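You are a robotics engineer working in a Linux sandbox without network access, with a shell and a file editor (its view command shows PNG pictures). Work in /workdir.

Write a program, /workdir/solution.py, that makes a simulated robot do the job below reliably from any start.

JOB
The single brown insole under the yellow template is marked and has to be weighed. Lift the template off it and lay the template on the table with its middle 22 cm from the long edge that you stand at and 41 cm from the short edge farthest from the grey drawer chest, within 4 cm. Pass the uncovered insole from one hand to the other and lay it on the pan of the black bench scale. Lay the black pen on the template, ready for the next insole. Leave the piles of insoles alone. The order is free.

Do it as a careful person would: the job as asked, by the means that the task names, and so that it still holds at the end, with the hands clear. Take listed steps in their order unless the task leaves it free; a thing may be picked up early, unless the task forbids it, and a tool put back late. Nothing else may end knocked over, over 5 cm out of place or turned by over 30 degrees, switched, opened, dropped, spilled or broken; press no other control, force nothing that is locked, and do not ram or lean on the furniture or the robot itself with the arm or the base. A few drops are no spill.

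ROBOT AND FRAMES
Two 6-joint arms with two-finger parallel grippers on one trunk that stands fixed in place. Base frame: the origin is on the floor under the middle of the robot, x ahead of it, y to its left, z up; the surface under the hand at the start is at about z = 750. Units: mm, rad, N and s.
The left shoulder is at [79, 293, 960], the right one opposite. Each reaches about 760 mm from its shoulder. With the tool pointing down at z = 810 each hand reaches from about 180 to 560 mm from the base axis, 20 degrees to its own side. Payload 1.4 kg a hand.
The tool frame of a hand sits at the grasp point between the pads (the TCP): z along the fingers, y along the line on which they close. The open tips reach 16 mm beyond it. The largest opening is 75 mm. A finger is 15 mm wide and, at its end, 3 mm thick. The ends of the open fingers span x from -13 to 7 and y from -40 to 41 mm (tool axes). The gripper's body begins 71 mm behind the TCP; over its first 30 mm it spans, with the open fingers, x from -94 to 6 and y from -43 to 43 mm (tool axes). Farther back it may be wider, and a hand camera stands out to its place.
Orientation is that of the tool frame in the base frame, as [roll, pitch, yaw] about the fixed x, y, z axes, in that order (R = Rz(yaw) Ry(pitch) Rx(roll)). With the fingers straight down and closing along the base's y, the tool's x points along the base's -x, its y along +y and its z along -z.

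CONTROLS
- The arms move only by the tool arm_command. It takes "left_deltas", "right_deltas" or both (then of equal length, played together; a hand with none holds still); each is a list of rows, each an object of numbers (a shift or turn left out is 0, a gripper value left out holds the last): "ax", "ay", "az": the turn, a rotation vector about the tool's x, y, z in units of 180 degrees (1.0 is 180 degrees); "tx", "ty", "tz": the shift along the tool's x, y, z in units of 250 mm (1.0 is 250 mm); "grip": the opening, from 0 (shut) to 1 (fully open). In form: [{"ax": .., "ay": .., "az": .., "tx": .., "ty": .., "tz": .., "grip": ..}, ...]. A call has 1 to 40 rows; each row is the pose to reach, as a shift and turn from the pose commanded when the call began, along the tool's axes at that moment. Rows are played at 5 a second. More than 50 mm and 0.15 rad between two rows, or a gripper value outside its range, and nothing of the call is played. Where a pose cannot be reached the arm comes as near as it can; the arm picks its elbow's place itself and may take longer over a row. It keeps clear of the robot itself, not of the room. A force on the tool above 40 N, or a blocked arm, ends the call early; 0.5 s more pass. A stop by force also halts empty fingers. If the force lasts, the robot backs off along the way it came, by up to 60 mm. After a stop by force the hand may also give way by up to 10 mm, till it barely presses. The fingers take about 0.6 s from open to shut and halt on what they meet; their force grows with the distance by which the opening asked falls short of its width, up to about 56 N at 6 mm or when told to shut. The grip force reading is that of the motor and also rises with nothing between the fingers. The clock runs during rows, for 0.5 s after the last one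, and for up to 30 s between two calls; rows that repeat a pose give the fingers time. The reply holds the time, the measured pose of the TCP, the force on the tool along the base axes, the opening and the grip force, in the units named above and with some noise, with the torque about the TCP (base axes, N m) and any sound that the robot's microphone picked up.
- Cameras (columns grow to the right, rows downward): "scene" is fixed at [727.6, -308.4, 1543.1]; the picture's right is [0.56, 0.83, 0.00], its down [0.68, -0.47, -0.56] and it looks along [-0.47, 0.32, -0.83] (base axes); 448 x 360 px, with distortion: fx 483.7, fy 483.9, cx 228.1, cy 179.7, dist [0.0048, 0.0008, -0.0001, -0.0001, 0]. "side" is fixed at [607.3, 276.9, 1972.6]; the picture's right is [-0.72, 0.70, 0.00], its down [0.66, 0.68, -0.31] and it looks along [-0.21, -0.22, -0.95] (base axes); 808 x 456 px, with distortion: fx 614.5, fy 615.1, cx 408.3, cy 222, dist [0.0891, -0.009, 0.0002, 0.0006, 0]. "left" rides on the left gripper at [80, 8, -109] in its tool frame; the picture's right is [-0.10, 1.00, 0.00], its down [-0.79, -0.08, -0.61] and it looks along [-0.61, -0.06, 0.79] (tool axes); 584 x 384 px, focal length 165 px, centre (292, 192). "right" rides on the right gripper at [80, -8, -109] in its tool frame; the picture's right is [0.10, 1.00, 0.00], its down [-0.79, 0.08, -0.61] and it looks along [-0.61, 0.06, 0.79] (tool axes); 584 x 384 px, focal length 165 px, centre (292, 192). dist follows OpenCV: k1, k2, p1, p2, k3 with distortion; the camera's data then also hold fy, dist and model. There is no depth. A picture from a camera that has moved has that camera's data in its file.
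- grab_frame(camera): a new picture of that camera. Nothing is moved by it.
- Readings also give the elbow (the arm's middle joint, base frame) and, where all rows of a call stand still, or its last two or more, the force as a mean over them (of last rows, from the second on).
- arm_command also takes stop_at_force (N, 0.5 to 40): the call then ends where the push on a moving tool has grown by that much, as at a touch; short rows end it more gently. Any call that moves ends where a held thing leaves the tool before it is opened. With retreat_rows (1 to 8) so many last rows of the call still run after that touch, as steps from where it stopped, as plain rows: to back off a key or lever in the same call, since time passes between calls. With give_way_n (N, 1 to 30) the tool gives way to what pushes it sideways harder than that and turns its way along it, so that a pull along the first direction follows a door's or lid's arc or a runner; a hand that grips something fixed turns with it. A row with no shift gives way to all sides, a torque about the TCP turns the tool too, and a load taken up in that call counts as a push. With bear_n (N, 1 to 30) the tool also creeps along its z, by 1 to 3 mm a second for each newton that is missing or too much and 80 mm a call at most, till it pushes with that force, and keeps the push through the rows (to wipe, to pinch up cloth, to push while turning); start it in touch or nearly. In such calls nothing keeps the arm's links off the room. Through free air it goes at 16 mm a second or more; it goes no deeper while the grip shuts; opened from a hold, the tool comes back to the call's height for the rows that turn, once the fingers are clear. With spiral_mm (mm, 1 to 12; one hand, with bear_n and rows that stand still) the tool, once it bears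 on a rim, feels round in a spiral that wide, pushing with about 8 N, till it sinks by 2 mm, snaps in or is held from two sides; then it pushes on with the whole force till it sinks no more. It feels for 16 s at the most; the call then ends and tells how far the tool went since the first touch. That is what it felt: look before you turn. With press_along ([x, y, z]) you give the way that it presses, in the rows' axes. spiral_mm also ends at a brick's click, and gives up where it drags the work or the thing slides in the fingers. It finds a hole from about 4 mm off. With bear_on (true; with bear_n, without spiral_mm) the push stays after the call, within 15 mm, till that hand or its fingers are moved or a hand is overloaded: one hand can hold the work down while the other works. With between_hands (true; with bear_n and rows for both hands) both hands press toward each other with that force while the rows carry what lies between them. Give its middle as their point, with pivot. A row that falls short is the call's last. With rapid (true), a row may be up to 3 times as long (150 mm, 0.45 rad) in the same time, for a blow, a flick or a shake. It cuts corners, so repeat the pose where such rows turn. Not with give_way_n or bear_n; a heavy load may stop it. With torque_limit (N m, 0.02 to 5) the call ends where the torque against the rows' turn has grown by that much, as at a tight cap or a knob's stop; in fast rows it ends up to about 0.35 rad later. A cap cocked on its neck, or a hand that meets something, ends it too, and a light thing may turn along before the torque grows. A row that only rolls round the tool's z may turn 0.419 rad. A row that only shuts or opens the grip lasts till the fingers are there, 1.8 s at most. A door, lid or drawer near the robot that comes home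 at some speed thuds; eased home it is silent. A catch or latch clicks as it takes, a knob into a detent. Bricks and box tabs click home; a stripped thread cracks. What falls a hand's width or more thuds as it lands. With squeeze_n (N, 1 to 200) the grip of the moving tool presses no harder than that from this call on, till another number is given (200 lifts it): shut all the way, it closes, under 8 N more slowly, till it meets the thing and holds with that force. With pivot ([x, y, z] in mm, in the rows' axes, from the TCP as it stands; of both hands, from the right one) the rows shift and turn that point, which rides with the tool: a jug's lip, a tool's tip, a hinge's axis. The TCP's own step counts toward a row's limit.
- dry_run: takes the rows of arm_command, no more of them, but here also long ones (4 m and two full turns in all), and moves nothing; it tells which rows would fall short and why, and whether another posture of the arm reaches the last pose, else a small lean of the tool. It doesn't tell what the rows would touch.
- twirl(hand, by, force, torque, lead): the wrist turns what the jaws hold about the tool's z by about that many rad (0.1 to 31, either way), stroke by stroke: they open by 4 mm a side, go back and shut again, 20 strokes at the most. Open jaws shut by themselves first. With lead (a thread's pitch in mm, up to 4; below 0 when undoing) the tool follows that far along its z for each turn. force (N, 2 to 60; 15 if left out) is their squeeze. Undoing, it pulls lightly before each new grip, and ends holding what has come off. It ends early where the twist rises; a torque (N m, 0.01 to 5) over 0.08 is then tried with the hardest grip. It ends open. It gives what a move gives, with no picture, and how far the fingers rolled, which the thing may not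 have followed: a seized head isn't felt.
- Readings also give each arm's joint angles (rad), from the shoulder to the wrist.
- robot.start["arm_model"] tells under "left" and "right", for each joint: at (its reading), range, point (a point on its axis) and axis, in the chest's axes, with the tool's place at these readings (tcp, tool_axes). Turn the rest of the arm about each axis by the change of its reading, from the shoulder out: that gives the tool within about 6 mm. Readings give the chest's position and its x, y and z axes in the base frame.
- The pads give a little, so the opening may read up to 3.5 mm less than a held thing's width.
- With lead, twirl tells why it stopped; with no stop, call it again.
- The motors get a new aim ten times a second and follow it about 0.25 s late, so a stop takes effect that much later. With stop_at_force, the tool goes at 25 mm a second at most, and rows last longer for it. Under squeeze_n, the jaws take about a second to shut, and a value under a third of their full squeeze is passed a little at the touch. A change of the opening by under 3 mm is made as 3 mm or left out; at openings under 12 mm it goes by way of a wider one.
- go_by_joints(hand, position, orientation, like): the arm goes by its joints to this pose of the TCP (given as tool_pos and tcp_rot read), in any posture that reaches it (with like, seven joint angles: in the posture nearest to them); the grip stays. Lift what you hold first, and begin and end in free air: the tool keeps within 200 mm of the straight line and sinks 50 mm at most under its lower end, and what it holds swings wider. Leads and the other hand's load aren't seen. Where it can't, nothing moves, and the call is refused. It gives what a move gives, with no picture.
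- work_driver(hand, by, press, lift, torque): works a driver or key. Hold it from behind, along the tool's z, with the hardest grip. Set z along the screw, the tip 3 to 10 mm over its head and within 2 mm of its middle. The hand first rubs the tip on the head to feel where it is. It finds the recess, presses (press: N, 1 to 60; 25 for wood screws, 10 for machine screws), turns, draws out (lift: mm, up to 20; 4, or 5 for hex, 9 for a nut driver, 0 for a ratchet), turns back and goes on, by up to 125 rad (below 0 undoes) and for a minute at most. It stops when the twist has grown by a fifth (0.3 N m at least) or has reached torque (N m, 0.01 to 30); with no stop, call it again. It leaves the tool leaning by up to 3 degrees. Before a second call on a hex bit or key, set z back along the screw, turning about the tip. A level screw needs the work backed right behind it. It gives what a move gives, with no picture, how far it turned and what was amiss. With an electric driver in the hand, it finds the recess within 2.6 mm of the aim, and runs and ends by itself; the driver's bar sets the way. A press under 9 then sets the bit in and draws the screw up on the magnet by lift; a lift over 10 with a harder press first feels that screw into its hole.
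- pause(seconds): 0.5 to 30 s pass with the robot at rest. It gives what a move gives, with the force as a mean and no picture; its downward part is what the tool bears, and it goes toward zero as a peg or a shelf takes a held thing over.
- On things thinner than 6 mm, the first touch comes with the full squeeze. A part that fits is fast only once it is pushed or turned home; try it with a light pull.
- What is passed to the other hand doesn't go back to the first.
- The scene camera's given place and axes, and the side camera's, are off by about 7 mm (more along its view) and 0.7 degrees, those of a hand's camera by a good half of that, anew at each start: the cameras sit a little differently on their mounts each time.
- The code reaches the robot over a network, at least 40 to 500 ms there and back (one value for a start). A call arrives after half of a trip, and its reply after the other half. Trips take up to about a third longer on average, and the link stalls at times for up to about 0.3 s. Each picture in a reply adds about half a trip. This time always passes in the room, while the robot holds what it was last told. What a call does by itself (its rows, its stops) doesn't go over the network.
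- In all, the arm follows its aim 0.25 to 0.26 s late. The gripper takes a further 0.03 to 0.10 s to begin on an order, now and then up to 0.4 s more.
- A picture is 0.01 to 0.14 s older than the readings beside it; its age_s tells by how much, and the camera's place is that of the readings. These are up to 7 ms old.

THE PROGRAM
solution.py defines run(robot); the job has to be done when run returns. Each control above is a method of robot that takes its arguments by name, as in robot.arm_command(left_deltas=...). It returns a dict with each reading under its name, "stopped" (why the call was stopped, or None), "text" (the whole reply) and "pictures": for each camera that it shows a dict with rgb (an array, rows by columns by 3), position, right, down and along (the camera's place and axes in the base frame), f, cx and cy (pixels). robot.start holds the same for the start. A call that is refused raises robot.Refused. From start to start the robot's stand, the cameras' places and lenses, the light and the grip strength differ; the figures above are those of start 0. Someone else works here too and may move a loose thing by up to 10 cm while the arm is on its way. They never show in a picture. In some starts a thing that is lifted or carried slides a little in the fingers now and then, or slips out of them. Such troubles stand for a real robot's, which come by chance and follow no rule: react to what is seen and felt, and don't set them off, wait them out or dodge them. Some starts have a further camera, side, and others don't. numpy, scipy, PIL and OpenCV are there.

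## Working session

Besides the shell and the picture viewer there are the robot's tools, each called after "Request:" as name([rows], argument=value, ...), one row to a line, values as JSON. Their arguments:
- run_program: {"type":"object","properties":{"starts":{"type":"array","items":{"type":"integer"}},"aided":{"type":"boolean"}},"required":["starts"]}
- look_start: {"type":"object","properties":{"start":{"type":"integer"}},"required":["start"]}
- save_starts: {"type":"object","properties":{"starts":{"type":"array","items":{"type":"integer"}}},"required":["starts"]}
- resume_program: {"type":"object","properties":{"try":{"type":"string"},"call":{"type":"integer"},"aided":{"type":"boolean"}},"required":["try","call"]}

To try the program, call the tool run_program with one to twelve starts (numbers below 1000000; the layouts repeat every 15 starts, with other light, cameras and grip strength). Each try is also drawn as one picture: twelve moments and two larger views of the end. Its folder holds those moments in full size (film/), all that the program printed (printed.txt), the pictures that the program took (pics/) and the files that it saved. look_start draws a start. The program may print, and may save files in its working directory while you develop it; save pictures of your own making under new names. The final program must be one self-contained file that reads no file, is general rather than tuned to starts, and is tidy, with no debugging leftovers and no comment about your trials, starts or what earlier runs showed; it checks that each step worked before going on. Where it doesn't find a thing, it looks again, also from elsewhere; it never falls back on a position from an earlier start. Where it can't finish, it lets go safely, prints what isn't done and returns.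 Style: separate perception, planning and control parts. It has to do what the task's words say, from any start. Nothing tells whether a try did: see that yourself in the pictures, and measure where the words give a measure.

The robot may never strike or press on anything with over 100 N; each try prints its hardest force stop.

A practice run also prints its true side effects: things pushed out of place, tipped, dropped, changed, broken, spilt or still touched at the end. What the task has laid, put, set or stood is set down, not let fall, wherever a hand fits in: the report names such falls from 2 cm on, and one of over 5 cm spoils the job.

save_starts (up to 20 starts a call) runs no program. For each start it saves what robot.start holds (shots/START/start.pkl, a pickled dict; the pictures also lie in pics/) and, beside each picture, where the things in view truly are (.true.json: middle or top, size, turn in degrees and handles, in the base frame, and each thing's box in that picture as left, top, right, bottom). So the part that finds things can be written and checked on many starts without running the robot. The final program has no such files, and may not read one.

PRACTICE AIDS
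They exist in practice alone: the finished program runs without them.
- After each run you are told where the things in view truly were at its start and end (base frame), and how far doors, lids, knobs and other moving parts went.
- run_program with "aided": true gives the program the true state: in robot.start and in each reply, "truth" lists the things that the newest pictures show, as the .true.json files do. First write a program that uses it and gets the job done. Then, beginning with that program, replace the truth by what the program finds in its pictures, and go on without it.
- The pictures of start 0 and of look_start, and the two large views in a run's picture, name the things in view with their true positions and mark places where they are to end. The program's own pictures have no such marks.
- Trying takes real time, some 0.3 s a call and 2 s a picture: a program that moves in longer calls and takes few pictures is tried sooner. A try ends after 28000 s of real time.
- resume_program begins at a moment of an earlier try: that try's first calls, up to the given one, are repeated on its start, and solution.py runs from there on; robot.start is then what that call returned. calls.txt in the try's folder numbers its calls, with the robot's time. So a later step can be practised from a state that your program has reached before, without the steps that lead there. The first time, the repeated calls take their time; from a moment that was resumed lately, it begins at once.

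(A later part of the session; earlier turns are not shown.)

```bash
cd /workdir/dev/src && cat c_plan.py d_ctrl.py
```

```text
# ======================================================================================
# Planning
# ======================================================================================

CARRY = 38.0                        # how high things are carried over the table
HANDOVER_HEIGHT = 60.0              # enough for the insole's toe to pass over the scale
MOST_TILT = 49.0                    # beyond this a hand's camera comes too near the table
EASY = 0.2                          # rad from the joints' limits that count as easy reach


def tool_pose(tip, heading, tilt):
    """Fingertips at `tip`, leaning forward by `tilt` along `heading`, the camera behind them."""
    axes = rot([0, 0, np.radians(heading)]) @ rot([0, -np.radians(tilt), 0]) @ np.diag([-1.0, 1, -1])
    return pose(np.asarray(tip, float) - axes @ TIP, axes)


class Kinematics:
    """One arm's chain of joints, to tell beforehand how well it reaches a pose."""

    ELBOW, STRAIGHTEST = 2, 0.3     # the robot stretches an arm no further than this

    def __init__(self, start, side):
        model = start["arm_model"][side]
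        moving = [k for k, (low, high) in enumerate(model["range"]) if high > low]
        chest = pose(start["chest position"], np.array(start["chest axes"]).T)
        self.home = np.array(model["at"])[moving]
        self.low, self.high = np.array(model["range"])[moving].T
        self.points = apply(chest, np.array(model["point"])[moving])
        axes = np.array(model["axis"])[moving] @ chest[:3, :3].T
        self.axes = axes / norm(axes, axis=1, keepdims=True)
        self.tool = chest @ pose(model["tcp"], Rotation.from_matrix(np.array(model["tool_axes"]).T).as_matrix())

    def forward(self, angles):
        """The tool's pose and its Jacobian."""
        links, points, axes = np.eye(4), [], []
        for axis, point, angle in zip(self.axes, self.points, angles - self.home):
            points.append(apply(links, point))
            axes.append(links[:3, :3] @ axis)
            turn = rot(axis * angle)
            links = links @ pose(point - turn @ point, turn)
        tool = links @ self.tool
        return tool, np.hstack([np.cross(axes, tool[:3, 3] - points), axes]).T

    def margin(self, target):
        """The joints' least distance from their limits at this pose; -1 if it is out of reach."""
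        angles, scale = self.home, np.array([1, 1, 1, 200, 200, 200.0])
        for _ in range(40):
            tool, jacobian = self.forward(angles)
            error = np.r_[target[:3, 3] - tool[:3, 3], rotvec(target[:3, :3] @ tool[:3, :3].T)] * scale
            if norm(error) < 0.5:
                room = np.minimum(angles - self.low, self.high - angles)
                return min(room.min(), 0.4 * (angles[self.ELBOW] - self.STRAIGHTEST))
            jacobian = jacobian * scale[:, None]
            change = np.linalg.solve(jacobian.T @ jacobian + 30 * np.eye(6), jacobian.T @ error)
            angles = np.clip(angles + change * min(1, 0.4 / abs(change).max()), self.low, self.high)
        return -1.0

    def ease(self, *targets):
        least = np.inf
        for target in targets:
            least = min(least, self.margin(target))
            if least < 0:
                break
        return least


@dataclass(frozen=True)
class Grip:
    """A way to take a thing by its two long sides. Places are those of the fingertips in its frame."""
    x: float
    y: float
    heights: tuple              # from the lowest to the highest that still holds
    slack: float                # how far off to the side the open fingers still clear it
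    opening: float
    squeeze: float
    holds: tuple                # openings that mean it is held
    soft_width: float = 0.0     # of a thing that squashes: its width here
    heading: float = 0.0        # 0: the hand comes from the thing's -x end, 180: from the other
    tilt: float = 35.0
    roll: float = 0.0           # about the thing's x

    def at(self, frame, height=0.0, back=0.0):
        tip = pose((self.x - back * direction(self.heading)[0], self.y, height),
                   rot([np.radians(self.roll), 0, 0]))
        return frame @ tip @ tool_pose((0, 0, 0), self.heading, self.tilt)

    def variants(self, tilts):
        return [replace(self, heading=self.heading + turn, tilt=tilt) for tilt in tilts for turn in (0, 180)]


TEMPLATE_GRIP = Grip(-23, 2, (-10, 5.5), 3.5, opening=44, squeeze=35, holds=(28, 41))
TEMPLATE_END_GRIP = replace(TEMPLATE_GRIP, x=-90, y=1, opening=52, holds=(35, 46))
HEEL_GRIP = Grip(-80, -1.7, (-9, 0), 5, opening=75, squeeze=18, holds=(34, 62), soft_width=63, tilt=42)
WAIST_GRIP = Grip(-25, -4, (-9, 0), 6, opening=75, squeeze=18, holds=(32, 62), soft_width=60, heading=180)
TAKING_GRIP = replace(WAIST_GRIP, x=-10, y=-4.5, heights=(-11, -2), soft_width=61, tilt=42)
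PEN_GRIP = Grip(0, 0, (-25, 7), 8, opening=34, squeeze=15, holds=(3, 14))

# To swing the insole's heel toward +y, the shut fingertips come down on that side, pass behind the
# heel and push it back aslant.
HEEL_PUSH = Grip(-135, 42, (-4.5, 0), 9, opening=4, squeeze=0, holds=(0, 0), roll=-15)
HEEL_PUSH_PATH = ((-148, 30), (-148, -23), (-134, -23), (-124, -5), (-114, 14), (-104, 32))


@dataclass
class Load:
    """What a hand holds."""
    thing: Thing
    grip: Grip
    in_hand: np.ndarray         # its pose in the tool frame
    lean: np.ndarray            # how it seemed to lean while it was level: the arm's own error
    haven: np.ndarray           # where to put it down if the step fails
    width: float = 1.0


def first_easy(options, ease, enough=EASY, least=0.0):
    """The first option that is easily reached, else the one that is reached best."""
    best, best_ease = None, least
    for option in options:
        value = ease(*option)
        if value >= enough:
            return option
        if value > best_ease:
            best, best_ease = option, value
    if best is None:
        raise OutOfReach("it is out of reach")
    return best


def first_reached(arm, tools):
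    """The first of these poses that the arm reaches and can rise from, else the last."""
    return next((tool for tool in tools if arm.kinematics.ease(tool, raised(tool, 60)) > EASY / 3), tools[-1])


def plan_move(arms, grips, source, targets=None):
    """An arm, a grip and the first of the targets such that the arm can pick and lay the thing."""
    source = levelled(source)

    def ease(arm, grip, target):
        return arm.kinematics.ease(grip.at(source), grip.at(target), grip.at(source, 60), grip.at(target, 60))

    for least, target in product((EASY / 2, 0.0), targets or [source]):
        with suppress(OutOfReach):
            return first_easy(product(arms, grips, [target]), ease, least=least)
    raise OutOfReach("it is out of reach")


def plan_lay(arm, grip, targets):
    return first_easy(product(targets),
                      lambda target: arm.kinematics.ease(grip.at(target), grip.at(target, 60)))[0]


def plan_hold(arm, target):
    """The tool's pose that brings its load to the target. A load that has turned in the fingers is
    righted as far as the arm and its camera allow, and raised by what it then still hangs down."""
    load, target = arm.load, target @ pose(rotation=arm.load.lean)
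    exact = target @ inv(load.in_hand)
    plain = pivoted(exact, rotvec((inv(exact) @ load.grip.at(target))[:3, :3]))
    least = [-0.3, np.radians(load.grip.tilt - MOST_TILT), -0.3]
    righting = np.clip(rotvec((inv(plain) @ exact)[:3, :3]), least, 0.3)
    tool = first_reached(arm, [pivoted(plain, righting), pivoted(plain, righting / 2), plain])
    rim = load.thing.outline.upper
    return raised(tool, max((apply(target, rim) - apply(tool @ load.in_hand, rim))[:, 2]))


def plan_release(arm, grip):
    """The pose to which the open hand stands up, lest its leaning fingers stay wedged on the insole."""
    turns = np.radians(grip.tilt - 12) * np.outer((1, 0.5, 0), (0, 1, 0))
    return first_reached(arm, [raised(pivoted(arm.commanded, turn), 7) for turn in turns])


def plan_lookout(arms, xy, headings, back=55.0, z=TABLE_Z + 125):
    """An arm, and a pose from which its camera sees the table round xy, ahead of the fingers' way."""
    poses = [tool_pose((*(xy - (back + more) * direction(heading)), z), heading, tilt)
             for heading in headings for more in (0, 40, 100) for tilt in (20, 30, 40)]
    return first_easy(product(arms, poses), lambda arm, lookout: arm.kinematics.ease(lookout))


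def plan_off_scale(thing, place, scale):
    """The least shift along its x that takes a thing clear of the scale, under whose rim it fits."""
    def clear(shift):
        rim = apply(inv(levelled(scale)) @ place @ pose(shift), thing.outline.upper)
        return (abs(rim[:, :2]) > SCALE_SIZE / 2 + 6).any(1).all()

    return next(filter(clear, ((x * sign, 0, 0) for x in range(0, 100, 15) for sign in (1, -1))), (0, 0, 0))


def plan_handover(giver, taker, goal):
    """Where the insole changes hands: low over the table near its edge, where the taking hand
    could also pick it up, and with the giving hand's camera clear of the pile at the left."""
    def spot(shift, turn):
        forward, sideways = direction(turn)
        xy = apply(goal, [45 - FROM_LONG_EDGE + 127 * forward, 200 - 220 * sideways - shift, 0])
        return flat_pose(xy, TABLE_Z + HANDOVER_HEIGHT, yaw_of(goal) - turn)

    def ease(place):
        return min(giver.kinematics.ease(HEEL_GRIP.at(place)),
                   taker.kinematics.ease(TAKING_GRIP.at(place, -HANDOVER_HEIGHT), TAKING_GRIP.at(place, 60, 30)))

    spots = (spot(shift, turn) for shift in range(0, 250, 25) for turn in (45, 55, 35))
    return first_easy(product(spots), ease, enough=0.35)[0]


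def agreeing(edges):
    """Of weighted sightings of one edge, the group with the most weight that agrees."""
    groups = [[(other, weight) for other, weight in edges if abs(other.depth(edge.point)) < 35]
              for edge, _ in edges]
    return max(groups, key=weight_of, default=[])


def weight_of(edges):
    return sum(weight for _, weight in edges)


def template_goal(front, side):
    """The template's middle, from weighted sightings of the long and the short edge."""
    normal = sum(edge.normal * weight for edge, weight in front)
    normal /= norm(normal)
    across = direction(bearing(normal) - 90)
    goal = np.zeros(2)
    for axis, edges, inset in ((normal, front, FROM_LONG_EDGE), (across, side, FROM_SHORT_EDGE)):
        offsets, weights = zip(*((edge.point @ axis, weight) for edge, weight in edges))
        goal += (np.average(offsets, weights=weights) + inset) * axis
    return flat_pose(goal, TABLE_Z + TEMPLATE.rest, bearing(normal))


def turned(frame, turns):
    return [frame @ flat_pose((0, 0), 0, turn) for turn in turns]


def pan_targets(pan):
    """Across the scale by choice, which leaves its display and button free."""
    return turned(raised(pan, INSOLE.rest), (-90, -75, -105, -60, 90, 75, 60, -30, 0, 30, 180, 150, -150))


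def pen_targets(template):
    """Along the template by choice, else across its forefoot, where it is wide and flat."""
    return (turned(template @ pose([20, 1, 2 + PEN.rest]), (0, 180))
            + turned(template @ pose([55, 1, PEN.rest]), (45, 225, 90, 270, -45, 135)))


def pen_grips(tries):
    """By its middle, else nearer the hand for more reach; narrower and elsewhere after failed tries."""
    grip = PEN_GRIP if tries < 3 else replace(PEN_GRIP, x=15 * (tries % 3 - 1), opening=22, slack=5)
    return grip.variants((30, 38)) + [replace(grip, x=-18, tilt=44), replace(grip, x=18, heading=180, tilt=44)]


# ======================================================================================
# Control
# ======================================================================================

TRAVEL_Z = TABLE_Z + 110.0          # fingertip height at which an empty hand crosses the table
FULL_OPENING = 75.0


class Link:
    """The robot and its latest readings."""

    def __init__(self, robot):
        self.robot, self.readings = robot, robot.start

    def command(self, **arguments):
        try:
            self.readings = self.robot.arm_command(**arguments)
        except self.robot.Refused as refusal:
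            raise Setback(f"a move was refused: {refusal}") from None
        return self.readings

    def go_by_joints(self, **arguments):
        with suppress(self.robot.Refused):
            self.readings = self.robot.go_by_joints(**arguments)

    def pause(self, seconds):
        self.readings = self.robot.pause(seconds=seconds)

    def view(self, camera):
        return View(self.robot.grab_frame(camera=camera)["pictures"][camera])


class Arm:
    def __init__(self, link, side):
        self.link, self.side = link, side
        self.kinematics = Kinematics(link.readings, side)
        self.mount = Sighting(nominal_mount(side), 0.0)
        self.commanded = self.tool
        self.load = None
        sign = 1 if side == "left" else -1
        self.parking = tool_pose((270, 380 * sign, TABLE_Z + 230), 15 * sign, 0)

    def reading(self, name):
        return self.link.readings[f"{self.side}_{name}"]

    @property
    def tool(self):
        return pose(self.reading("tool_pos"), Rotation.from_euler("xyz", self.reading("tcp_rot")).as_matrix())

    @property
    def tip(self):
        return apply(self.tool, TIP)

    def feels(self, grip):
        """Whether the fingers press on something as wide as this grip expects."""
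        return grip.holds[0] < self.reading("opening") < grip.holds[1] and self.reading("grasp_force") > 2

    def check_load(self):
        """Raise a setback if what the hand held is gone."""
        if self.load is None or self.feels(self.load.grip):
            return
        self.link.pause(1.0)
        if not self.feels(self.load.grip):
            lost, self.load = self.load, None
            raise Setback(f"the {lost.thing.name} slipped out of the {self.side} hand")

    def play(self, target, step=35.0, opening=None, repeat=0, **options):
        """Take the commanded pose straight to the target; return why the call was stopped, if it was."""
        change = inv(self.commanded) @ target
        shift, turn = change[:3, 3], rotvec(change[:3, :3])
        count = int(np.clip(np.ceil(max(norm(shift) / step, norm(turn) / 0.12)), 1, 40 - repeat))
        rows = []
        for share in np.minimum(np.arange(1, count + repeat + 1) / count, 1):
            values = np.r_[shift / 250, turn / np.pi] * share
            rows.append(dict(zip(("tx", "ty", "tz", "ax", "ay", "az"), values.tolist())))
            if opening is not None:
                rows[-1]["grip"] = min(opening / FULL_OPENING, 1.0)
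        reply = self.link.command(**{f"{self.side}_deltas": rows}, **options)
        self.commanded = target
        if reply["stopped"] or "out of reach" in reply["text"] or distance(self.tool, target) > 32:
            self.stay()
        return reply["stopped"]

    def stay(self):
        """Make the pose that the hand has got to its commanded one, from which the next rows count."""
        self.commanded = self.tool
        self.link.go_by_joints(hand=self.side, position=list(self.reading("tool_pos")),
                               orientation=list(self.reading("tcp_rot")), like=list(self.reading("joint angles")))

    def move(self, target, **options):
        """Like play, but a stop is a setback, unless it was a false alarm about the load."""
        for _ in range(3):
            stopped = self.play(target, **options)
            self.check_load()
            if not stopped:
                return
            if "left the tool" not in stopped:
                break
        raise Setback(f"the {self.side} arm was {stopped}")

    def settle(self, target, tolerance=2.0, **options):
        """Go to the target, correcting for the sag and friction of the soft joints."""
        for attempt in range(5):
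            tool = self.tool
            offset = self.commanded[:3, 3] - tool[:3, 3]
            twist = rotvec(self.commanded[:3, :3] @ tool[:3, :3].T)
            if attempt == 0 and abs(target[2, 3] - tool[2, 3]) > 30:
                offset, twist = np.zeros(3), np.zeros(3)
            self.move(nudged(target, np.r_[np.clip(offset, -20, 20), np.clip(twist, -0.06, 0.06)]), **options)
            if norm(self.tip - apply(target, TIP)) < tolerance:
                return
        if norm(self.tip - apply(target, TIP)) > 15:
            raise Setback(f"the {self.side} hand does not get to its place")

    def rise(self, height, **options):
        self.move(raised(self.tool, height), **options)

    def travel(self, target, **options):
        """Take an empty hand to a pose, keeping it over the things on the table."""
        if apart(self.tool, target) > 40 or angle_between(self.tool, target) > 25:
            if self.tip[2] < TRAVEL_Z - 25:
                self.rise(TRAVEL_Z - self.tip[2])
            if angle_between(self.tool, target) > 110:
                self.move(self.parking)     # the short way round may lead past the wrist's limit
            if apply(target, TIP)[2] < TRAVEL_Z - 25:
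                self.move(raised(target, TRAVEL_Z - 25 - apply(target, TIP)[2]), **options)
        self.move(target, **options)
        if distance(self.tool, target) > 20 or angle_between(self.tool, target) > 6:
            self.settle(target, 10)

    def park(self):
        if apart(self.tool, self.parking) > 20:
            self.travel(self.parking, opening=FULL_OPENING)

    def touch_down(self, depth):
        """Sink plumb in small steps until the hand stays behind its command, at most by `depth`."""
        plumb, floor, free_lag = self.tip[:2], self.tool[2, 3] - depth, 17.0
        for _ in range(int(depth / 2.5) + 16):
            before = self.tool[2, 3]
            self.move(pose([*np.clip(0.5 * (plumb - self.tip[:2]), -1, 1), -2.5]) @ self.commanded)
            now = self.tool[2, 3]
            lag = now - self.commanded[2, 3]
            if before - now > 1.5 and lag < 16:
                free_lag = max(lag, 5.0)
            if lag > free_lag + 4:
                return True
            if now <= floor:
                break
        return False

    def close(self, grip):
        """Shut the fingers where they are; tell whether they hold the thing."""
        for _ in range(3):
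            if not self.play(self.commanded, opening=0, repeat=3, squeeze_n=grip.squeeze):
                break
        return self.feels(grip)

    def open(self, opening):
        """Let go by a few millimetres first, so that a round thing comes to rest between the fingers."""
        if self.load is not None:
            self.load = None
            self.play(self.commanded, opening=self.reading("opening") + 6, repeat=4)
        self.play(self.commanded, opening=opening, repeat=1)

    def look(self, calibrate=False):
        """A picture from the hand's camera, and the tool's pose at that moment."""
        view = self.link.view(self.side)
        nominal, opening = nominal_mount(self.side), self.reading("opening")
        tool = view.camera @ inv(nominal)
        if calibrate:
            self.mount = max(self.mount, fit_mount(view, nominal, opening), key=lambda mount: mount.quality)
        view.camera = tool @ self.mount.pose
        mask_gripper(view, tool, opening)
        return view, tool
```

```bash
cd /workdir/dev/src && cat e_job.py; cat build.py ed.py z_dbg.py
```

```text
# ======================================================================================
# The job
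# ======================================================================================

WORK_AREA = np.array([450.0, 0.0]), 400.0       # middle and radius of what the hands can get at
CAMERA_TRUST = {"left": 1.0, "side": 0.6, "scene": 0.1}
TRIES = 8
TASKS = {
    TEMPLATE: "laying the template at its place on the table",
    INSOLE: "passing the insole from hand to hand onto the scale",
    PEN: "laying the pen on the template",
}


class Job:
    def __init__(self, robot):
        self.link = Link(robot)
        self.left, self.right = self.arms = Arm(self.link, "left"), Arm(self.link, "right")
        self.fixed_cameras = [name for name in ("side", "scene") if name in robot.start["pictures"]]
        self.fixed_views = {}   # their latest views
        self.places = {}        # where a hand's camera last saw each thing
        self.goal = self.pan = None
        self.passed = False     # whether the insole has changed hands
        self.laid = set()       # the things that have been laid, and not been found amiss since
        self.tries = dict.fromkeys(TASKS, 0)

    # ---- looking

    def look_from(self, arms, xy, headings, **where):
        """Take one of the hands to a lookout; return its arm and its view."""
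        arm, lookout = plan_lookout(arms, np.asarray(xy), headings, **where)
        for other in self.arms:
            if other is not arm:
                other.park()
        arm.travel(lookout, opening=FULL_OPENING)
        return arm, arm.look(calibrate=True)[0]

    def surveys(self):
        """Groups of views of the work area: the fixed cameras', then the hands' from several places."""
        for arm in self.arms:
            arm.park()
        self.fixed_views = {name: self.link.view(name) for name in self.fixed_cameras}
        yield self.fixed_views.values()
        for arm, xy in ((self.left, (470, 120)), (self.right, (420, -80)), (self.left, (560, 220)),
                        (self.right, (380, -220)), (self.left, (560, 20))):
            yield [self.look_from([arm], xy, (-30, 0), z=TABLE_Z + 200)[1]]

    def candidates(self, thing):
        """Poses where a thing may lie, the likeliest first."""
        if thing in self.places:
            yield self.places[thing]
        offered = []
        for views in self.surveys():
            found = [one for view in views for one in search(view, thing, *WORK_AREA, TABLE_Z + thing.rest)]
            for one in sorted(found, key=lambda one: -one.quality)[:4]:
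                if all(apart(one.pose, other) > 50 for other in offered):
                    offered.append(one.pose)
                    yield one.pose

    def on_scale(self, place):
        return self.pan is not None and apart(place, self.pan) < 100

    def sight(self, view, thing, expected):
        """Note where a hand's view shows a thing that lies near `expected`; tell whether it does."""
        z = (PAN_Z if thing is not SCALE and self.on_scale(expected) else TABLE_Z) + thing.rest
        found = identify(view, thing, expected, z, self.places.get(thing))
        if found:
            self.places[thing] = levelled(found.pose) if thing.slender else found.pose
        return found is not None

    def locate(self, thing, arms, turn=0.0):
        """Find a thing with a hand's camera, by choice looking along it turned by `turn`.
        Return that arm and its view."""
        for expected in self.candidates(thing):
            for again in (True, False):
                headings = yaw_of(expected) + turn + np.array([0, 180, 90, -90])
                try:
                    arm, view = self.look_from(arms, expected[:2, 3], headings)
                except OutOfReach:
                    break
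                if not self.sight(view, thing, expected):
                    break
                found = self.places[thing]
                askew = abs(direction(yaw_of(found) - yaw_of(expected))[1])
                if not again or (apart(found, expected) < 45 and askew < 0.35):
                    return arm, view
                expected = found
        raise Setback(f"the {thing.name} is not to be seen")

    def follow(self, arm, thing, width=1.0):
        """Refit a thing that the hand is closing in on; return the fingertips' place in its frame."""
        view, tool = arm.look()
        last = self.places[thing]
        now = refit(view, thing, last, width)
        lenience = 0.05 * np.clip(self.tries[thing] - 2, 0, 3)      # it may lie awkwardly after a fall
        if now.quality < GOOD_FIT - lenience or apart(now.pose, last) > 25:
            raise Setback(f"the {thing.name} has moved")
        self.places[thing] = levelled(now.pose) if thing.slender else now.pose
        return apply(inv(self.places[thing]) @ tool, TIP)

    def inspect_load(self, arm):
        """See how the held thing sits in the fingers now, where it may have swung; return the view."""
        arm.check_load()
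        load = arm.load
        view, tool = arm.look()
        width = min(arm.reading("opening") / load.grip.soft_width, 1) if load.grip.soft_width else 1.0
        now = fit_held(view.within(tool), load.thing, load.in_hand, width, load.grip.y)
        if now:
            load.in_hand, load.width = now.pose, now.width
        self.places[load.thing] = tool @ load.in_hand
        return view

    def measure_table(self):
        """Work out the template's place from the table's edges, each seen twice if possible."""
        self.locate(TEMPLATE, [self.left])
        template = self.places[TEMPLATE]
        fronts, sides = [], []

        def note(rim, camera):
            front = long_edge(rim)
            if front:
                fronts.append((front, CAMERA_TRUST[camera]))
            side = short_edge(rim, front or agreeing(fronts)[0][0], template[:2, 3]) if fronts else None
            if side:
                sides.append((side, CAMERA_TRUST[camera]))

        for camera, view in self.fixed_views.items():
            note(table_rim(view), camera)
        ahead = bearing(fronts[0][0].normal) if fronts else yaw_of(template)
        for aside, back in ((70, 95), (130, 95), (40, 160), (100, 200)):
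            xy = template[:2, 3] + aside * direction(ahead + 90)
            _, view = self.look_from([self.left], xy, (ahead, ahead + 20), back=back, z=TABLE_Z + 170)
            z = level_by(view, self.places[TEMPLATE]) if self.sight(view, TEMPLATE, template) else TABLE_Z
            note(table_rim(view, z), "left")
            if min(weight_of(agreeing(fronts)), weight_of(agreeing(sides))) >= 2 * CAMERA_TRUST["left"]:
                break
        if not (fronts and sides):
            raise Setback("the table's corner is not to be seen")
        self.goal = template_goal(agreeing(fronts), agreeing(sides))
        self.places[INSOLE] = levelled(template) @ INSOLE_UNDER_TEMPLATE

    def find_pan(self):
        _, view = self.locate(SCALE, [self.right], 90)
        self.pan = pan_of(view, self.places[SCALE])

    def calibrate(self, arm):
        """Show the fingers to their camera against the bare table."""
        for shift in (0, 50, -50):
            if arm.mount.quality < 0.8:
                xy = apply(self.goal, [shift - 70, -30, 0])[:2]
                self.look_from([arm], xy, (0, -30, 30), back=0, z=TABLE_Z + 85)

    # ---- handling

    def line_up(self, arm, thing, grip, heights, slope=0.0, width=1.0):
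        """Bring the open fingers down over the thing in stages, looking at each."""
        for height in (*heights, heights[-1], heights[-1]):
            last = height == heights[-1]
            arm.settle(grip.at(self.places[thing], height, slope * (height - heights[-1])),
                       1.2 if last else 3.0, opening=grip.opening)
            for other in self.arms:
                other.check_load()
            tip = self.follow(arm, thing, width)
            if last and abs(tip[1] - grip.y) < grip.slack / 3 and abs(tip[2] - height) < 3:
                break
        return tip

    def reach_down(self, arm, thing, grip):
        """Lower the fingers on a lying thing until they touch; return their place in its frame."""
        top, place = grip.heights[1], self.places[thing]
        if angle_between(arm.tool, grip.at(place)) > 35:
            arm.travel(grip.at(place, 100))
        tip = self.line_up(arm, thing, grip, (top + 40, top + 14, top + 6))
        arm.touch_down(tip[2] - grip.heights[0])
        return self.follow(arm, thing)

    def seize(self, arm, thing, grip, tip, haven):
        """Shut the fingers on a thing that they stand astride of."""
        if abs(tip[1] - grip.y) > grip.slack or tip[2] > grip.heights[1]:
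            raise Setback(f"the fingers are not astride the {thing.name}")
        place = self.places[thing]
        in_hand = inv(arm.tool) @ place
        if not arm.close(grip):
            raise Setback(f"the fingers missed the {thing.name}")
        lean = rotvec((inv(levelled(place)) @ place)[:3, :3])
        arm.load = Load(thing, grip, in_hand, rot(np.clip(lean, -0.07, 0.07)), haven)

    def swing_heel(self, arm, side):
        """Push the insole's heel to one side, along its y."""
        pushes = [replace(HEEL_PUSH, y=side * HEEL_PUSH.y, roll=side * HEEL_PUSH.roll, tilt=tilt)
                  for tilt in (12, 20, 28, 36)]
        push = plan_move([arm], pushes, self.places[INSOLE])[1]
        arm.travel(push.at(levelled(self.places[INSOLE]), 65), opening=FULL_OPENING)
        self.sight(arm.look()[0], INSOLE, self.places[INSOLE])
        place = levelled(self.places[INSOLE])
        arm.settle(push.at(place, 18), 2.5, opening=push.opening)
        if not arm.touch_down(45):
            raise Setback("the table beside the insole is not to be felt")
        height = arm.tip[2] + 2 - place[2, 3]
        for x, y in HEEL_PUSH_PATH:
            arm.settle(replace(push, x=x, y=side * y).at(place, height), 4, step=6)
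        arm.move(pose(place[:3, :3] @ (-20, 0, 70)) @ arm.tool, step=20)
        self.places[INSOLE] = place @ flat_pose((25, 12 * side), 0, -16 * side)

    def approach(self, thing, arms, grips, targets):
        """Choose an arm, a grip and a target, and look at the thing from over that grip."""
        looking, view = self.locate(thing, arms, grips[0].heading)
        arm, grip, target = plan_move(arms, grips, self.places[thing], targets)
        if arm is not looking or angle_between(arm.tool, grip.at(self.places[thing])) > 35:
            _, view = self.locate(thing, [arm], grip.heading)
            _, grip, target = plan_move([arm], grips, self.places[thing], targets)
        return arm, grip, target, view

    def lift(self, arm, thing, grip, draw):
        """Take a lying thing and lift it, after drawing it over the table by `draw`, in its own frame."""
        tip = self.reach_down(arm, thing, grip)
        place = levelled(self.places[thing])
        self.seize(arm, thing, grip, tip, place @ pose(draw))
        if any(draw):
            arm.rise(8)
            arm.move(pose(place[:3, :3] @ draw) @ arm.commanded, step=8)
        arm.settle(raised(arm.tool, CARRY - 8 * any(draw)), 6, step=12)
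        self.inspect_load(arm)

    def pick(self, thing, grips, targets):
        """Lift a thing with a grip that also serves one of the targets; return the arm and that target."""
        arm, grip, target, _ = self.approach(thing, self.arms, grips, targets)
        draw = (0, 0, 0)
        if self.pan is not None and not self.on_scale(self.places[thing]):
            draw = plan_off_scale(thing, self.places[thing], self.places[SCALE])
        self.lift(arm, thing, grip, draw)
        return arm, target

    def pick_insole(self, arm, grips, targets=None):
        """Lift the insole, first getting it clear of whatever it has come to lie against."""
        for swings_left in (2, 1, 0):
            _, grip, _, view = self.approach(INSOLE, [arm], grips, targets)
            cramped = cramped_finger(view, grip.at(self.places[INSOLE], -INSOLE.rest), grip.opening)
            if not (cramped and swings_left) or self.on_scale(self.places[INSOLE]):
                break
            try:
                self.swing_heel(arm, -cramped * direction(grip.heading)[0])
            except OutOfReach:
                break
        self.lift(arm, INSOLE, grip, (0, -70 * overhung_side(view, self.places[INSOLE]), 0))

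    def carry(self, arm, target):
        """Take the load to a pose in the air, and return the hand's view from there."""
        place = self.places[arm.load.thing]
        start = plan_hold(arm, flat_pose(place[:2, 3], max(place[2, 3], target[2, 3]), yaw_of(place)))
        if start[2, 3] > arm.tool[2, 3] + 8 or angle_between(start, arm.tool) > 7:
            arm.settle(start, 5)
        for _ in range(3):
            wanted = plan_hold(arm, target)
            arm.settle(wanted, 4, step=25)
            view = self.inspect_load(arm)
            again = plan_hold(arm, target)
            if distance(again, wanted) < 6 and angle_between(again, wanted) < 3:
                break
        return view

    def set_down(self, arm, target):
        """Lower the load until it rests, let go and draw the hand up."""
        load = arm.load
        arm.settle(plan_hold(arm, raised(target, 25)), 2.0, step=15)
        if not arm.touch_down(arm.tip[2] - target[2, 3] + 35):
            raise Setback(f"there is nothing under the {load.thing.name}")
        self.places[load.thing] = arm.tool @ load.in_hand
        arm.move(raised(arm.commanded, 4))
        arm.open(load.grip.opening + 4)
        if load.grip.soft_width:
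            arm.move(plan_release(arm, load.grip), step=10)
        arm.rise(70, step=20)

    def hand_over(self):
        """Pass the insole from the left hand, which holds its heel, to the right hand."""
        giver, taker, grip = self.left, self.right, TAKING_GRIP
        spot = plan_handover(giver, taker, self.goal)
        short_of_scale = plan_off_scale(INSOLE, spot, self.places[SCALE])
        if any(short_of_scale):
            self.carry(giver, spot @ pose(short_of_scale))      # to right a drooping toe in time
        self.carry(giver, spot)
        place = self.places[INSOLE]
        if angle_between(place, spot) > 16:
            raise Setback("the insole hangs askew")
        taker.travel(grip.at(levelled(place), 100, 50), opening=FULL_OPENING)
        giver.check_load()
        seen = identify(taker.look()[0], HELD_INSOLE, place, place[2, 3], radius=60, width=giver.load.width)
        if seen is None:
            raise Setback("the right hand does not see the insole in the left")
        self.places[INSOLE] = seen.pose
        tip = self.line_up(taker, INSOLE, grip, (45, 14, np.mean(grip.heights)), 0.5, seen.width)
        if self.places[INSOLE][2, 0] < -0.25:
            raise Setback("the insole's toe droops")
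        self.seize(taker, INSOLE, grip, tip, plan_lay(taker, grip, pan_targets(self.pan)))
        self.passed = True
        giver.open(FULL_OPENING)
        giver.move(giver.tool @ pose([0, 0, -80]), step=20)
        giver.park()
        self.inspect_load(taker)

    def recover(self):
        """Put down what the hands hold, and lift them clear."""
        for arm in sorted(self.arms, key=lambda arm: (arm.load is not None, arm is self.right)):
            try:
                if arm.load is not None:
                    arm.settle(plan_hold(arm, raised(arm.load.haven, 30)), 6, step=20)
                    self.set_down(arm, arm.load.haven)
            except Setback as setback:
                print(f"Setback in putting down: {setback}.")
            try:
                if arm.load is not None or arm.tip[2] < TRAVEL_Z - 25:
                    arm.open(max(arm.reading("opening") + 20, 44))
                    arm.rise(max(TRAVEL_Z - arm.tip[2], 20), step=20)
                if any(other.load for other in self.arms):
                    arm.park()
            except Setback as setback:
                print(f"Setback in drawing back: {setback}.")

    # ---- the steps and their checks

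    def lay_template(self):
        if self.goal is None:
            self.measure_table()
        grips = TEMPLATE_GRIP.variants((35, 42)) + [TEMPLATE_END_GRIP, replace(TEMPLATE_END_GRIP, tilt=42)]
        arm, target = self.pick(TEMPLATE, grips, turned(self.goal, (0, 10, 20, -10)))
        target[2, 3] = arm.load.haven[2, 3]     # the height as this arm reckons it
        self.carry(arm, raised(target, 22))
        self.set_down(arm, target)

    def check_template(self):
        _, view = self.locate(TEMPLATE, self.arms)
        template = self.places[TEMPLATE]
        if apart(uprighting(view, template[:3, 2]) @ template, self.goal) > 25:
            raise Setback("the template lies off its place")

    def lay_insole(self):
        if self.pan is None:
            self.find_pan()
            self.calibrate(self.right)
        if self.passed:
            self.pick_insole(self.right, WAIST_GRIP.variants((30, 38, 15)), pan_targets(self.pan))
        else:
            self.pick_insole(self.left, [HEEL_GRIP])
            self.hand_over()
        target = plan_lay(self.right, self.right.load.grip, pan_targets(self.pan))
        self.carry(self.right, raised(target, 30))
        self.set_down(self.right, target)

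    def check_insole(self):
        _, view = self.locate(INSOLE, [self.right], 180)
        if self.sight(view, SCALE, self.places[SCALE]):
            self.pan = pan_of(view, self.places[SCALE])
        else:
            self.find_pan()
        if apart(self.places[INSOLE], self.pan) > 35:
            raise Setback("the insole lies off the pan")

    def lay_pen(self):
        template = levelled(self.places[TEMPLATE])
        arm, target = self.pick(PEN, pen_grips(self.tries[PEN]), pen_targets(template))
        view = self.carry(arm, raised(target, CARRY - 5))
        if not self.sight(view, TEMPLATE, self.places[TEMPLATE]):
            raise Setback("the template is not to be seen")
        self.set_down(arm, levelled(self.places[TEMPLATE]) @ inv(template) @ target)
        self.link.pause(2.0)

    def check_pen(self):
        _, view = self.locate(TEMPLATE, self.arms)
        template = self.places[TEMPLATE]
        for pen in search(view.within(template), PEN, (10, 0), 70, 2 + PEN.rest):
            if abs(pen.pose[1, 3]) < 17 and pen.quality > 0.35:
                self.places[PEN] = levelled(template @ pen.pose)
                return
        raise Setback("the pen does not lie on the template")

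    def see_to(self, thing, lay, check):
        """Lay a thing unless it has been laid, and check it; try again after a setback."""
        while thing in self.laid or self.tries[thing] < TRIES:
            try:
                if thing not in self.laid:
                    self.tries[thing] += 1
                    lay()
                check()
                self.laid.add(thing)
                return
            except Setback as setback:
                print(f"Setback in {TASKS[thing]}: {setback}.")
                self.laid.discard(thing)
                self.recover()

    def work(self):
        """Go through the steps until a whole round of them finds nothing left to do."""
        while True:
            before = dict(self.tries)
            self.see_to(TEMPLATE, self.lay_template, self.check_template)
            if TEMPLATE in self.laid:
                self.see_to(INSOLE, self.lay_insole, self.check_insole)
                self.see_to(PEN, self.lay_pen, self.check_pen)
            if self.tries == before:
                return

    def finish(self):
        """Leave the hands empty and clear, and say how things stand."""
        self.recover()
        for arm in self.arms:
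            try:
                arm.park()
            except Setback as setback:
                print(f"Setback in drawing back: {setback}.")
        for thing, task in TASKS.items():
            print("Done:" if thing in self.laid else "NOT done:", task)


def run(robot):
    job = Job(robot)
    try:
        job.work()
    finally:
        job.finish()
import sys,os
d=os.path.dirname(os.path.abspath(__file__))
parts=[p for p in ('a_head.py','b_perc.py','c_plan.py','d_ctrl.py','e_job.py') if os.path.exists(f'{d}/{p}')]
s=''.join(open(f'{d}/{p}').read() for p in parts)
s=s.replace('@@TPL@@',open(d+'/tpl.txt').read()).replace('@@INS@@',open(d+'/ins.txt').read()).rstrip()+'\n'
open(d+'/../sol.py','w').write(s)
if len(sys.argv)>1:
    for x in sys.argv[1:]:
        if x!='clean': s+='\n\n'+open(f'{d}/{x}').read()
    open('/workdir/solution.py','w').write(s)
def sub(f,a,b):
    s=open(f).read(); assert s.count(a)==1,(f,a,s.count(a)); open(f,'w').write(s.replace(a,b))
def between(f,a,b,new):
    s=open(f).read();i=s.index(a);j=s.index(b,i) if b else len(s);open(f,'w').write(s[:i]+new+s[j:])
H,P,C,D,J,Z='a_head.py','b_perc.py','c_plan.py','d_ctrl.py','e_job.py','z_dbg.py'
import pickle as _pk, traceback as _tb
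np.set_printoptions(precision=1,suppress=True,linewidth=200)
_LOG=[];_TXT=[];_J=[None];_PICS=[]
def _w(*a): _TXT.append('%6.1f '%_J[0].link.readings['clock']+' '.join(str(x) for x in a))
def _d(M): return '%s %s'%(M[:3,3],np.degrees(Rotation.from_matrix(M[:3,:3]).as_euler('xyz')))
def _wrap(name,f):
    g=globals()[name]
    def h(*a,**k):
        r=g(*a,**k);f(r,*a,**k);return r
    globals()[name]=h
def _wrapm(c,name,f,pre=False):
    g=getattr(c,name)
    def h(*a,**k):
        if pre: f(*a,**k);return g(*a,**k)
        r=g(*a,**k);f(r,*a,**k);return r
    setattr(c,name,h)
def _fit(r,v,t,g,*a,**k): _w('  fit',getattr(v,'n',''),t.name,'%.2f w%.2f'%(r.quality,r.width),_d(r.pose));_LOG.append(('fit',v.n,t.name,v.camera.copy(),g,r.pose,r.quality,r.width))
_wrap('fit',_fit)
_wrap('search',lambda r,v,t,*a,**k:_w('  search',v.n,t.name,*['%.2f %s %d;'%(x.quality,x.pose[:2,3],round(yaw_of(x.pose))) for x in r]))
_wrap('fit_mount',lambda r,v,n,o:_w('  mount %.2f'%r.quality,r.pose[:3,3]-n[:3,3]))
_wrap('long_edge',lambda r,*a:_w('  long',r and '%s %.1f %.0f'%(r.point,bearing(r.normal),r.length)))
_wrap('short_edge',lambda r,*a:_w('  short',r and '%s %.1f %.0f'%(r.point,bearing(r.normal),r.length)))
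_wrap('fuller_side',lambda r,*a:_w('crowd %.2f %.2f'%tuple(a),r))
_wrap('template_goal',lambda r,*a:_w('goal',_d(r)))
_wrap('plan_handover',lambda r,*a:_w('spot',_d(r)))
_wrap('plan_move',lambda r,*a:_w('plan',r[0].side,r[1].x,r[1].heading,r[1].tilt,_d(r[2])))
def _view(self,camera):
    r=self.robot.grab_frame(camera=camera);v=View(r['pictures'][camera]);v.n=len(_PICS);p=dict(r['pictures'][camera])
    _PICS.append((camera,p,{k:x for k,x in self.readings.items() if k not in('pictures','text','truth','arm_model')},[a.mount.pose for a in _J[0].arms],r.get('truth')));return v
Link.view=_view
_wrapm(Arm,'stay',lambda s:_w('    STAY',s.side,[l[:200] for l in s.link.readings['text'].split('\n') if 'out of reach' in l],np.array(s.reading('joint angles')).round(2).tolist()),True)
def _play(r,s,t,*a,**k): _w('    mv',s.side[0],s.tip,'err',s.tool[:3,3]-t[:3,3],'F',np.array(s.reading('force')),'o',s.reading('opening'),s.reading('grasp_force'),(r or '')[:70],('OOR',[l[:230] for l in s.link.readings['text'].split('\n') if 'out of reach' in l],np.array(s.reading('joint angles')).round(2).tolist()) if 'out of reach' in s.link.readings['text'] else '',[l for l in s.link.readings['text'].split('\n') if 'sound' in l or 'clear' in l] or '')
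_wrapm(Arm,'play',_play)
_wrapm(Arm,'touch_down',lambda r,s,d:_w('touch',r,s.tip))
_wrapm(Job,'follow',lambda r,s,a,t,*x:_w(' follow',t.name,r))
_wrapm(Job,'inspect_load',lambda r,s,a:_w(' load',a.load.thing.name,_d(inv(a.load.in_hand)@inv(tool_pose((0,0,0),a.load.grip.heading,a.load.grip.tilt))),a.reading('opening'),a.reading('grasp_force')))
for _n in('measure_table','calibrate','pick','pick_insole','swing_heel','lift','carry','set_down','check_template','check_insole','check_pen','hand_over','recover','seize'): _wrapm(Job,_n,lambda *a,_n=_n,**k:_w('==',_n),True)
_wrapm(Job,'__init__',lambda r,s,*a:_J.__setitem__(0,s))
_print=print
def print(*a): _w('PRINT',*a);_print(*a)
_run=run
def run(robot):
    try: _run(robot)
    except Exception: _print(_tb.format_exc()[-900:])
    finally:
        open('trace.txt','w').write('\n'.join(_TXT)+'\n');_pk.dump((_LOG,_PICS),open('log.pkl','wb'))
```

```bash
cd /workdir/dev && cat t45.py; ls /workdir/runs | sed 's/_.*//' | sort | uniq -c | tr '\n' ' '; cat sumr.py
```

```text
import sys,glob,re,pickle,numpy as np
# list held fits of the left-hand insole: candidates with swing, quality and the true tilt
for r in sys.argv[1:]:
  for d in sorted(glob.glob(f'/workdir/runs/{r}_start*')):
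    L,P=pickle.load(open(d+'/log.pkl','rb'));T=open(d+'/trace.txt').read().split('\n')
    fits=[]
    for l in T:
        m=re.search(r'fit (\d+) insole ([\d.]+) w([\d.]+) \[(.*?)\] \[(.*?)\]',l)
        if m: fits.append((int(m[1]),float(m[2]),[float(x) for x in m[5].split()],[float(x) for x in m[4].split()]))
        m=re.search(r' load insole \[(.*?)\] \[(.*?)\]',l)
        if m and fits:
            i=fits[-1][0];F=[f for f in fits if f[0]==i]
            if P[i][0]!='left': continue
            t=[x for x in (P[i][4] or []) if x['name']=='right insole']
            print(d[14:],i,'true tilt',t[0]['tilt'] if t else None,'foot',t[0]['foot_top_z'][0] if t else None,'kept',m[2].split()[1],'|',' '.join('%.2f@%.0f'%(f[1],f[2][1]+42) for f in F))
      1 002       1 003       1 004       1 006       1 007       1 008       1 009       1 010       1 011       1 012       1 013       6 014       4 015       2 016       4 017       5 018       3 019       3 020       6 021       3 022      10 023      10 029       1 030       1 031       1 032       6 033      12 034       6 035       3 036       6 037       8 038       6 039       8 040       4 041       6 042 import sys,glob,re
for d in sorted(glob.glob(f'/workdir/runs/{sys.argv[1]}_start*')):
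    L=open(d+'/trace.txt').read().split('\n');o=d.split('_start')[1]+':'
    for i,l in enumerate(L):
        if '== seize' in l: o+=' '+re.sub(r'\s+',' ',L[i-1].split('follow')[1]).replace('template','T').replace('insole','I').replace('pen','P').strip()
        if ' goal ' in l: o+=' G'+l.split('goal')[1].split(']')[0][:13]+']'
    print(o)
    for l in L:
        if 'PRINT Setback' in l or 'stopped' in l or 'STAY' in l or 'sound' in l: print('     ',l[:7],l[7:].split('Setback in')[-1][-150:])
```

```bash
cd /workdir/dev && python3 t45.py 035 036 037 038 039 040 041 042 | cut -c1-170 | head -120
```

```text
035_start0 30 true tilt 7 foot 759.0 kept -7.5 | 0.88@46
035_start0 31 true tilt 1 foot 784.0 kept -7.5 | 0.76@34
035_start1 36 true tilt 0 foot 783.0 kept 2. | 0.88@41
035_start1 42 true tilt 1 foot 786.0 kept 1.2 | 0.84@41
035_start1 43 true tilt 4 foot 776.0 kept 0.6 | 0.82@43
035_start2 31 true tilt 0 foot 784.0 kept 2.5 | 0.77@39
035_start2 38 true tilt 7 foot 784.0 kept 2.1 | 0.75@37
035_start2 39 true tilt 3 foot 788.0 kept 9.4 | 0.69@32
035_start2 40 true tilt 5 foot 767.0 kept 4.3 | 0.84@44
035_start2 41 true tilt 0 foot 791.0 kept 7.3 | 0.65@36
035_start3 28 true tilt 1 foot 785.0 kept 0.9 | 0.73@40
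035_start3 29 true tilt 3 foot 775.0 kept 0.5 | 0.91@43
035_start4 29 true tilt 0 foot 785.0 kept 1.1 | 0.87@40
035_start4 30 true tilt 3 foot 778.0 kept 1.1 | 0.92@41
035_start9 28 true tilt 0 foot 786.0 kept 2. | 0.78@37
035_start9 29 true tilt 1 foot 787.0 kept 2. | 0.73@39
036_start0 24 true tilt 0 foot 783.0 kept 0.8 | 0.78@38
036_start0 26 true tilt 6 foot 766.0 kept -3.6 | 0.89@44
036_start0 27 true tilt 2 foot 781.0 kept -4.1 | 0.80@40
036_start2 26 true tilt 0 foot 786.0 kept 2.3 | 0.78@39
036_start2 28 true tilt 6 foot 768.0 kept -0.5 | 0.82@44
036_start2 29 true tilt 3 foot 779.0 kept -0.6 | 0.75@42
036_start4 23 true tilt 0 foot 785.0 kept 1.1 | 0.92@40
036_start4 25 true tilt 4 foot 776.0 kept 0.5 | 0.94@42
037_start0 21 true tilt 7 foot 759.0 kept -8. | 0.95@46
037_start0 22 true tilt 6 foot 770.0 kept -8. | 0.39@35 0.00@58 0.47@31
037_start1 23 true tilt 0 foot 787.0 kept 1.5 | 0.81@41
037_start1 24 true tilt 4 foot 775.0 kept 1.2 | 0.80@43
037_start1088 23 true tilt 1 foot 788.0 kept 2.4 | 0.75@40
037_start1088 24 true tilt 8 foot 759.0 kept 1.3 | 0.92@45
037_start1088 25 true tilt 5 foot 767.0 kept 1.2 | 0.85@43
037_start122 23 true tilt 1 foot 784.0 kept 2.7 | 0.82@39
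037_start122 24 true tilt 7 foot 763.0 kept -1.9 | 0.93@47
037_start122 25 true tilt 3 foot 778.0 kept -2. | 0.88@42
037_start2 24 true tilt 0 foot 786.0 kept 2.7 | 0.78@39
037_start2 25 true tilt 4 foot 775.0 kept 2.5 | 0.83@42
037_start2 26 true tilt 6 foot 779.0 kept 4.1 | 0.74@40
037_start4 22 true tilt 0 foot 784.0 kept 1.1 | 0.95@40
037_start4 23 true tilt 3 foot 777.0 kept 1.1 | 0.95@41
038_start1002 22 true tilt 1 foot 782.0 kept 1.3 | 0.83@40
038_start1002 23 true tilt 3 foot 792.0 kept -0.4 | 0.83@44
038_start1003 22 true tilt 0 foot 784.0 kept -0.1 | 0.79@46
038_start1003 23 true tilt 7 foot 760.0 kept 0.5 | 0.95@46
038_start1005 24 true tilt 0 foot 783.0 kept -0. | 0.87@40
038_start1005 25 true tilt 1 foot 785.0 kept 0.8 | 0.88@39
038_start1006 20 true tilt 0 foot 786.0 kept 1.3 | 0.76@40
038_start1006 21 true tilt 4 foot 771.0 kept -0.1 | 0.81@44
038_start1006 22 true tilt 3 foot 774.0 kept 1.1 | 0.66@42
038_start1006 23 true tilt 5 foot 776.0 kept 1.1 | 0.60@44 0.00@59 0.68@33
038_start1007 26 true tilt 1 foot 789.0 kept 6.5 | 0.79@34
038_start1007 27 true tilt 10 foot 751.0 kept -2.6 | 0.69@43 0.90@50
038_start1007 28 true tilt 1 foot 784.0 kept 3. | 0.67@36
038_start1007 29 true tilt 9 foot 752.0 kept -0.4 | 0.77@48
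038_start1009 20 true tilt 0 foot 787.0 kept 1.9 | 0.76@39
038_start1009 21 true tilt 3 foot 778.0 kept 1.7 | 0.91@41
038_start1022 22 true tilt 0 foot 786.0 kept 2. | 0.83@39
038_start1022 23 true tilt 3 foot 778.0 kept 1.3 | 0.88@42
038_start1022 24 true tilt 2 foot 779.0 kept 1.1 | 0.93@42
038_start1037 23 true tilt 1 foot 782.0 kept 1.6 | 0.76@40
038_start1037 24 true tilt 3 foot 777.0 kept 1.5 | 0.82@42
038_start1037 25 true tilt 5 foot 777.0 kept 1.4 | 0.78@41
039_start2002 33 true tilt 0 foot 787.0 kept 0.6 | 0.79@1
039_start2002 40 true tilt 7 foot 782.0 kept -1.1 | 0.81@-1
039_start2002 41 true tilt 7 foot 784.0 kept 0.5 | 0.64@0
039_start2002 49 true tilt 6 foot 783.0 kept -0.3 | 0.84@-0
039_start2002 50 true tilt 5 foot 788.0 kept -0.3 | 0.63@4 0.00@-18 0.56@7
039_start2003 30 true tilt 0 foot 788.0 kept 1.3 | 0.74@1
039_start2003 43 true tilt 0 foot 779.0 kept 1.5 | 0.60@2
039_start2003 44 true tilt 6 foot 763.0 kept 0.8 | 0.90@1
039_start2005 31 true tilt 0 foot 786.0 kept 0.7 | 0.73@1
039_start2005 32 true tilt 4 foot 775.0 kept 0.5 | 0.91@0
039_start2010 29 true tilt 0 foot 785.0 kept 1.8 | 0.73@2
039_start2010 30 true tilt 3 foot 778.0 kept 1.2 | 0.93@1
039_start2011 34 true tilt 0 foot 785.0 kept 1. | 0.76@1
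039_start2012 32 true tilt 0 foot 783.0 kept -0.1 | 0.75@-0
039_start2012 39 true tilt 4 foot 783.0 kept -0.3 | 0.73@-0
039_start2012 40 true tilt 3 foot 789.0 kept -0.3 | 0.68@6 0.46@-4 0.47@7
040_start2011 29 true tilt 0 foot 785.0 kept 1.2 | 0.83@1 0.83@1
040_start2011 41 true tilt 5 foot 786.0 kept 0.9 | 0.74@1 0.74@1
040_start2011 42 true tilt 3 foot 793.0 kept 0.9 | 0.62@5 0.61@-0 0.00@-16 0.00@-16 0.43@10 0.13@15
040_start2011 50 true tilt 5 foot 789.0 kept 5.1 | 0.68@2 0.41@9 0.67@2 0.05@-13 0.14@21 0.12@21
040_start2011 51 true tilt 4 foot 792.0 kept 8.4 | 0.65@9 0.66@8
040_start2011 52 true tilt 7 foot 773.0 kept 8.4 | 0.55@13 0.41@9 0.77@0 0.18@-4 0.46@14 0.10@26
040_start2012 32 true tilt 0 foot 783.0 kept 0. | 0.75@0 0.75@0
040_start2012 39 true tilt 4 foot 781.0 kept 0.2 | 0.69@0 0.68@0
040_start2012 40 true tilt 3 foot 791.0 kept 0.2 | 0.65@6 0.52@3 0.48@-3 0.00@-17 0.66@6 0.13@18
040_start2012 50 true tilt 3 foot 785.0 kept -0.9 | 0.70@-1 0.70@-1
040_start2012 51 true tilt 3 foot 790.0 kept -0.9 | 0.68@6 0.46@2 0.45@-2 0.00@-18 0.37@15 0.13@19
040_start2013 30 true tilt 0 foot 787.0 kept 1.6 | 0.82@2 0.81@2
040_start2013 31 true tilt 3 foot 775.0 kept 0.7 | 0.92@1 0.92@1
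040_start2014 29 true tilt 0 foot 785.0 kept 0.8 | 0.69@2 0.73@1
040_start2014 30 true tilt 2 foot 783.0 kept 1.8 | 0.70@2 0.70@2
040_start2015 29 true tilt 3 foot 776.0 kept -1.9 | 0.81@-2 0.79@-2
040_start2015 36 true tilt 4 foot 783.0 kept -0.6 | 0.76@-1 0.76@-1
040_start2015 37 true tilt 4 foot 783.0 kept -0.6 | 0.68@4 0.68@4 0.00@-18 0.00@-18 0.46@12 0.46@12
040_start2016 31 true tilt 0 foot 784.0 kept -0.7 | 0.75@-1 0.75@-1
040_start2016 38 true tilt 4 foot 784.0 kept 2.2 | 0.80@2 0.79@2
040_start2016 39 true tilt 4 foot 785.0 kept 0.9 | 0.82@1 0.82@1
040_start2017 33 true tilt 0 foot 784.0 kept 0.9 | 0.82@1 0.82@1
040_start2017 45 true tilt 12 foot 752.0 kept -1.9 | 0.66@-7 0.62@-6 0.68@-9 0.00@-19 0.17@17 0.16@17
040_start2017 46 true tilt 11 foot 749.0 kept -10.8 | 0.92@-11 0.20@-4
040_start2017 47 true tilt 14 foot 750.0 kept -10.8 | 0.55@-14 0.54@-14 0.00@-28 0.00@-28 0.29@2 0.26@2
040_start2018 34 true tilt 0 foot 786.0 kept 1.9 | 0.74@2 0.74@2
040_start2018 41 true tilt 4 foot 784.0 kept -0.5 | 0.75@-0 0.74@-0
040_start2018 42 true tilt 4 foot 788.0 kept 0.5 | 0.74@0 0.74@0
041_start2011 33 true tilt 0 foot 785.0 kept 0.6 | 0.82@0 0.82@0
041_start2011 40 true tilt 6 foot 783.0 kept 0.8 | 0.63@7 0.67@1
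041_start2011 41 true tilt 7 foot 785.0 kept 1.1 | 0.67@7 0.70@1
041_start2011 42 true tilt 7 foot 781.0 kept 0.5 | 0.67@0 0.67@0
041_start2015 36 true tilt 0 foot 786.0 kept 2.4 | 0.73@2 0.73@2
041_start2015 37 true tilt 3 foot 782.0 kept 1.8 | 0.85@2 0.85@2
041_start2015 38 true tilt 4 foot 770.0 kept -1.4 | 0.93@-1 0.93@-1
041_start2015 39 true tilt 2 foot 787.0 kept -0.8 | 0.61@-1 0.61@-1
041_start2016 28 true tilt 0 foot 785.0 kept 0.4 | 0.66@0 0.67@0
041_start2016 29 true tilt 2 foot 780.0 kept -0.1 | 0.91@-0 0.91@-0
041_start2017 32 true tilt 0 foot 787.0 kept 0.9 | 0.74@1 0.75@1
041_start2017 39 true tilt 0 foot 787.0 kept 2.1 | 0.79@2 0.78@2
041_start2017 40 true tilt 4 foot 768.0 kept 0.7 | 0.95@1 0.95@1
041_start2017 41 true tilt 7 foot 761.0 kept -2.8 | 0.89@-3 0.89@-3
041_start2017 42 true tilt 5 foot 773.0 kept -2.8 | 0.65@-7 0.65@-7 0.64@-7 0.00@-20 0.30@8 0.13@11
```

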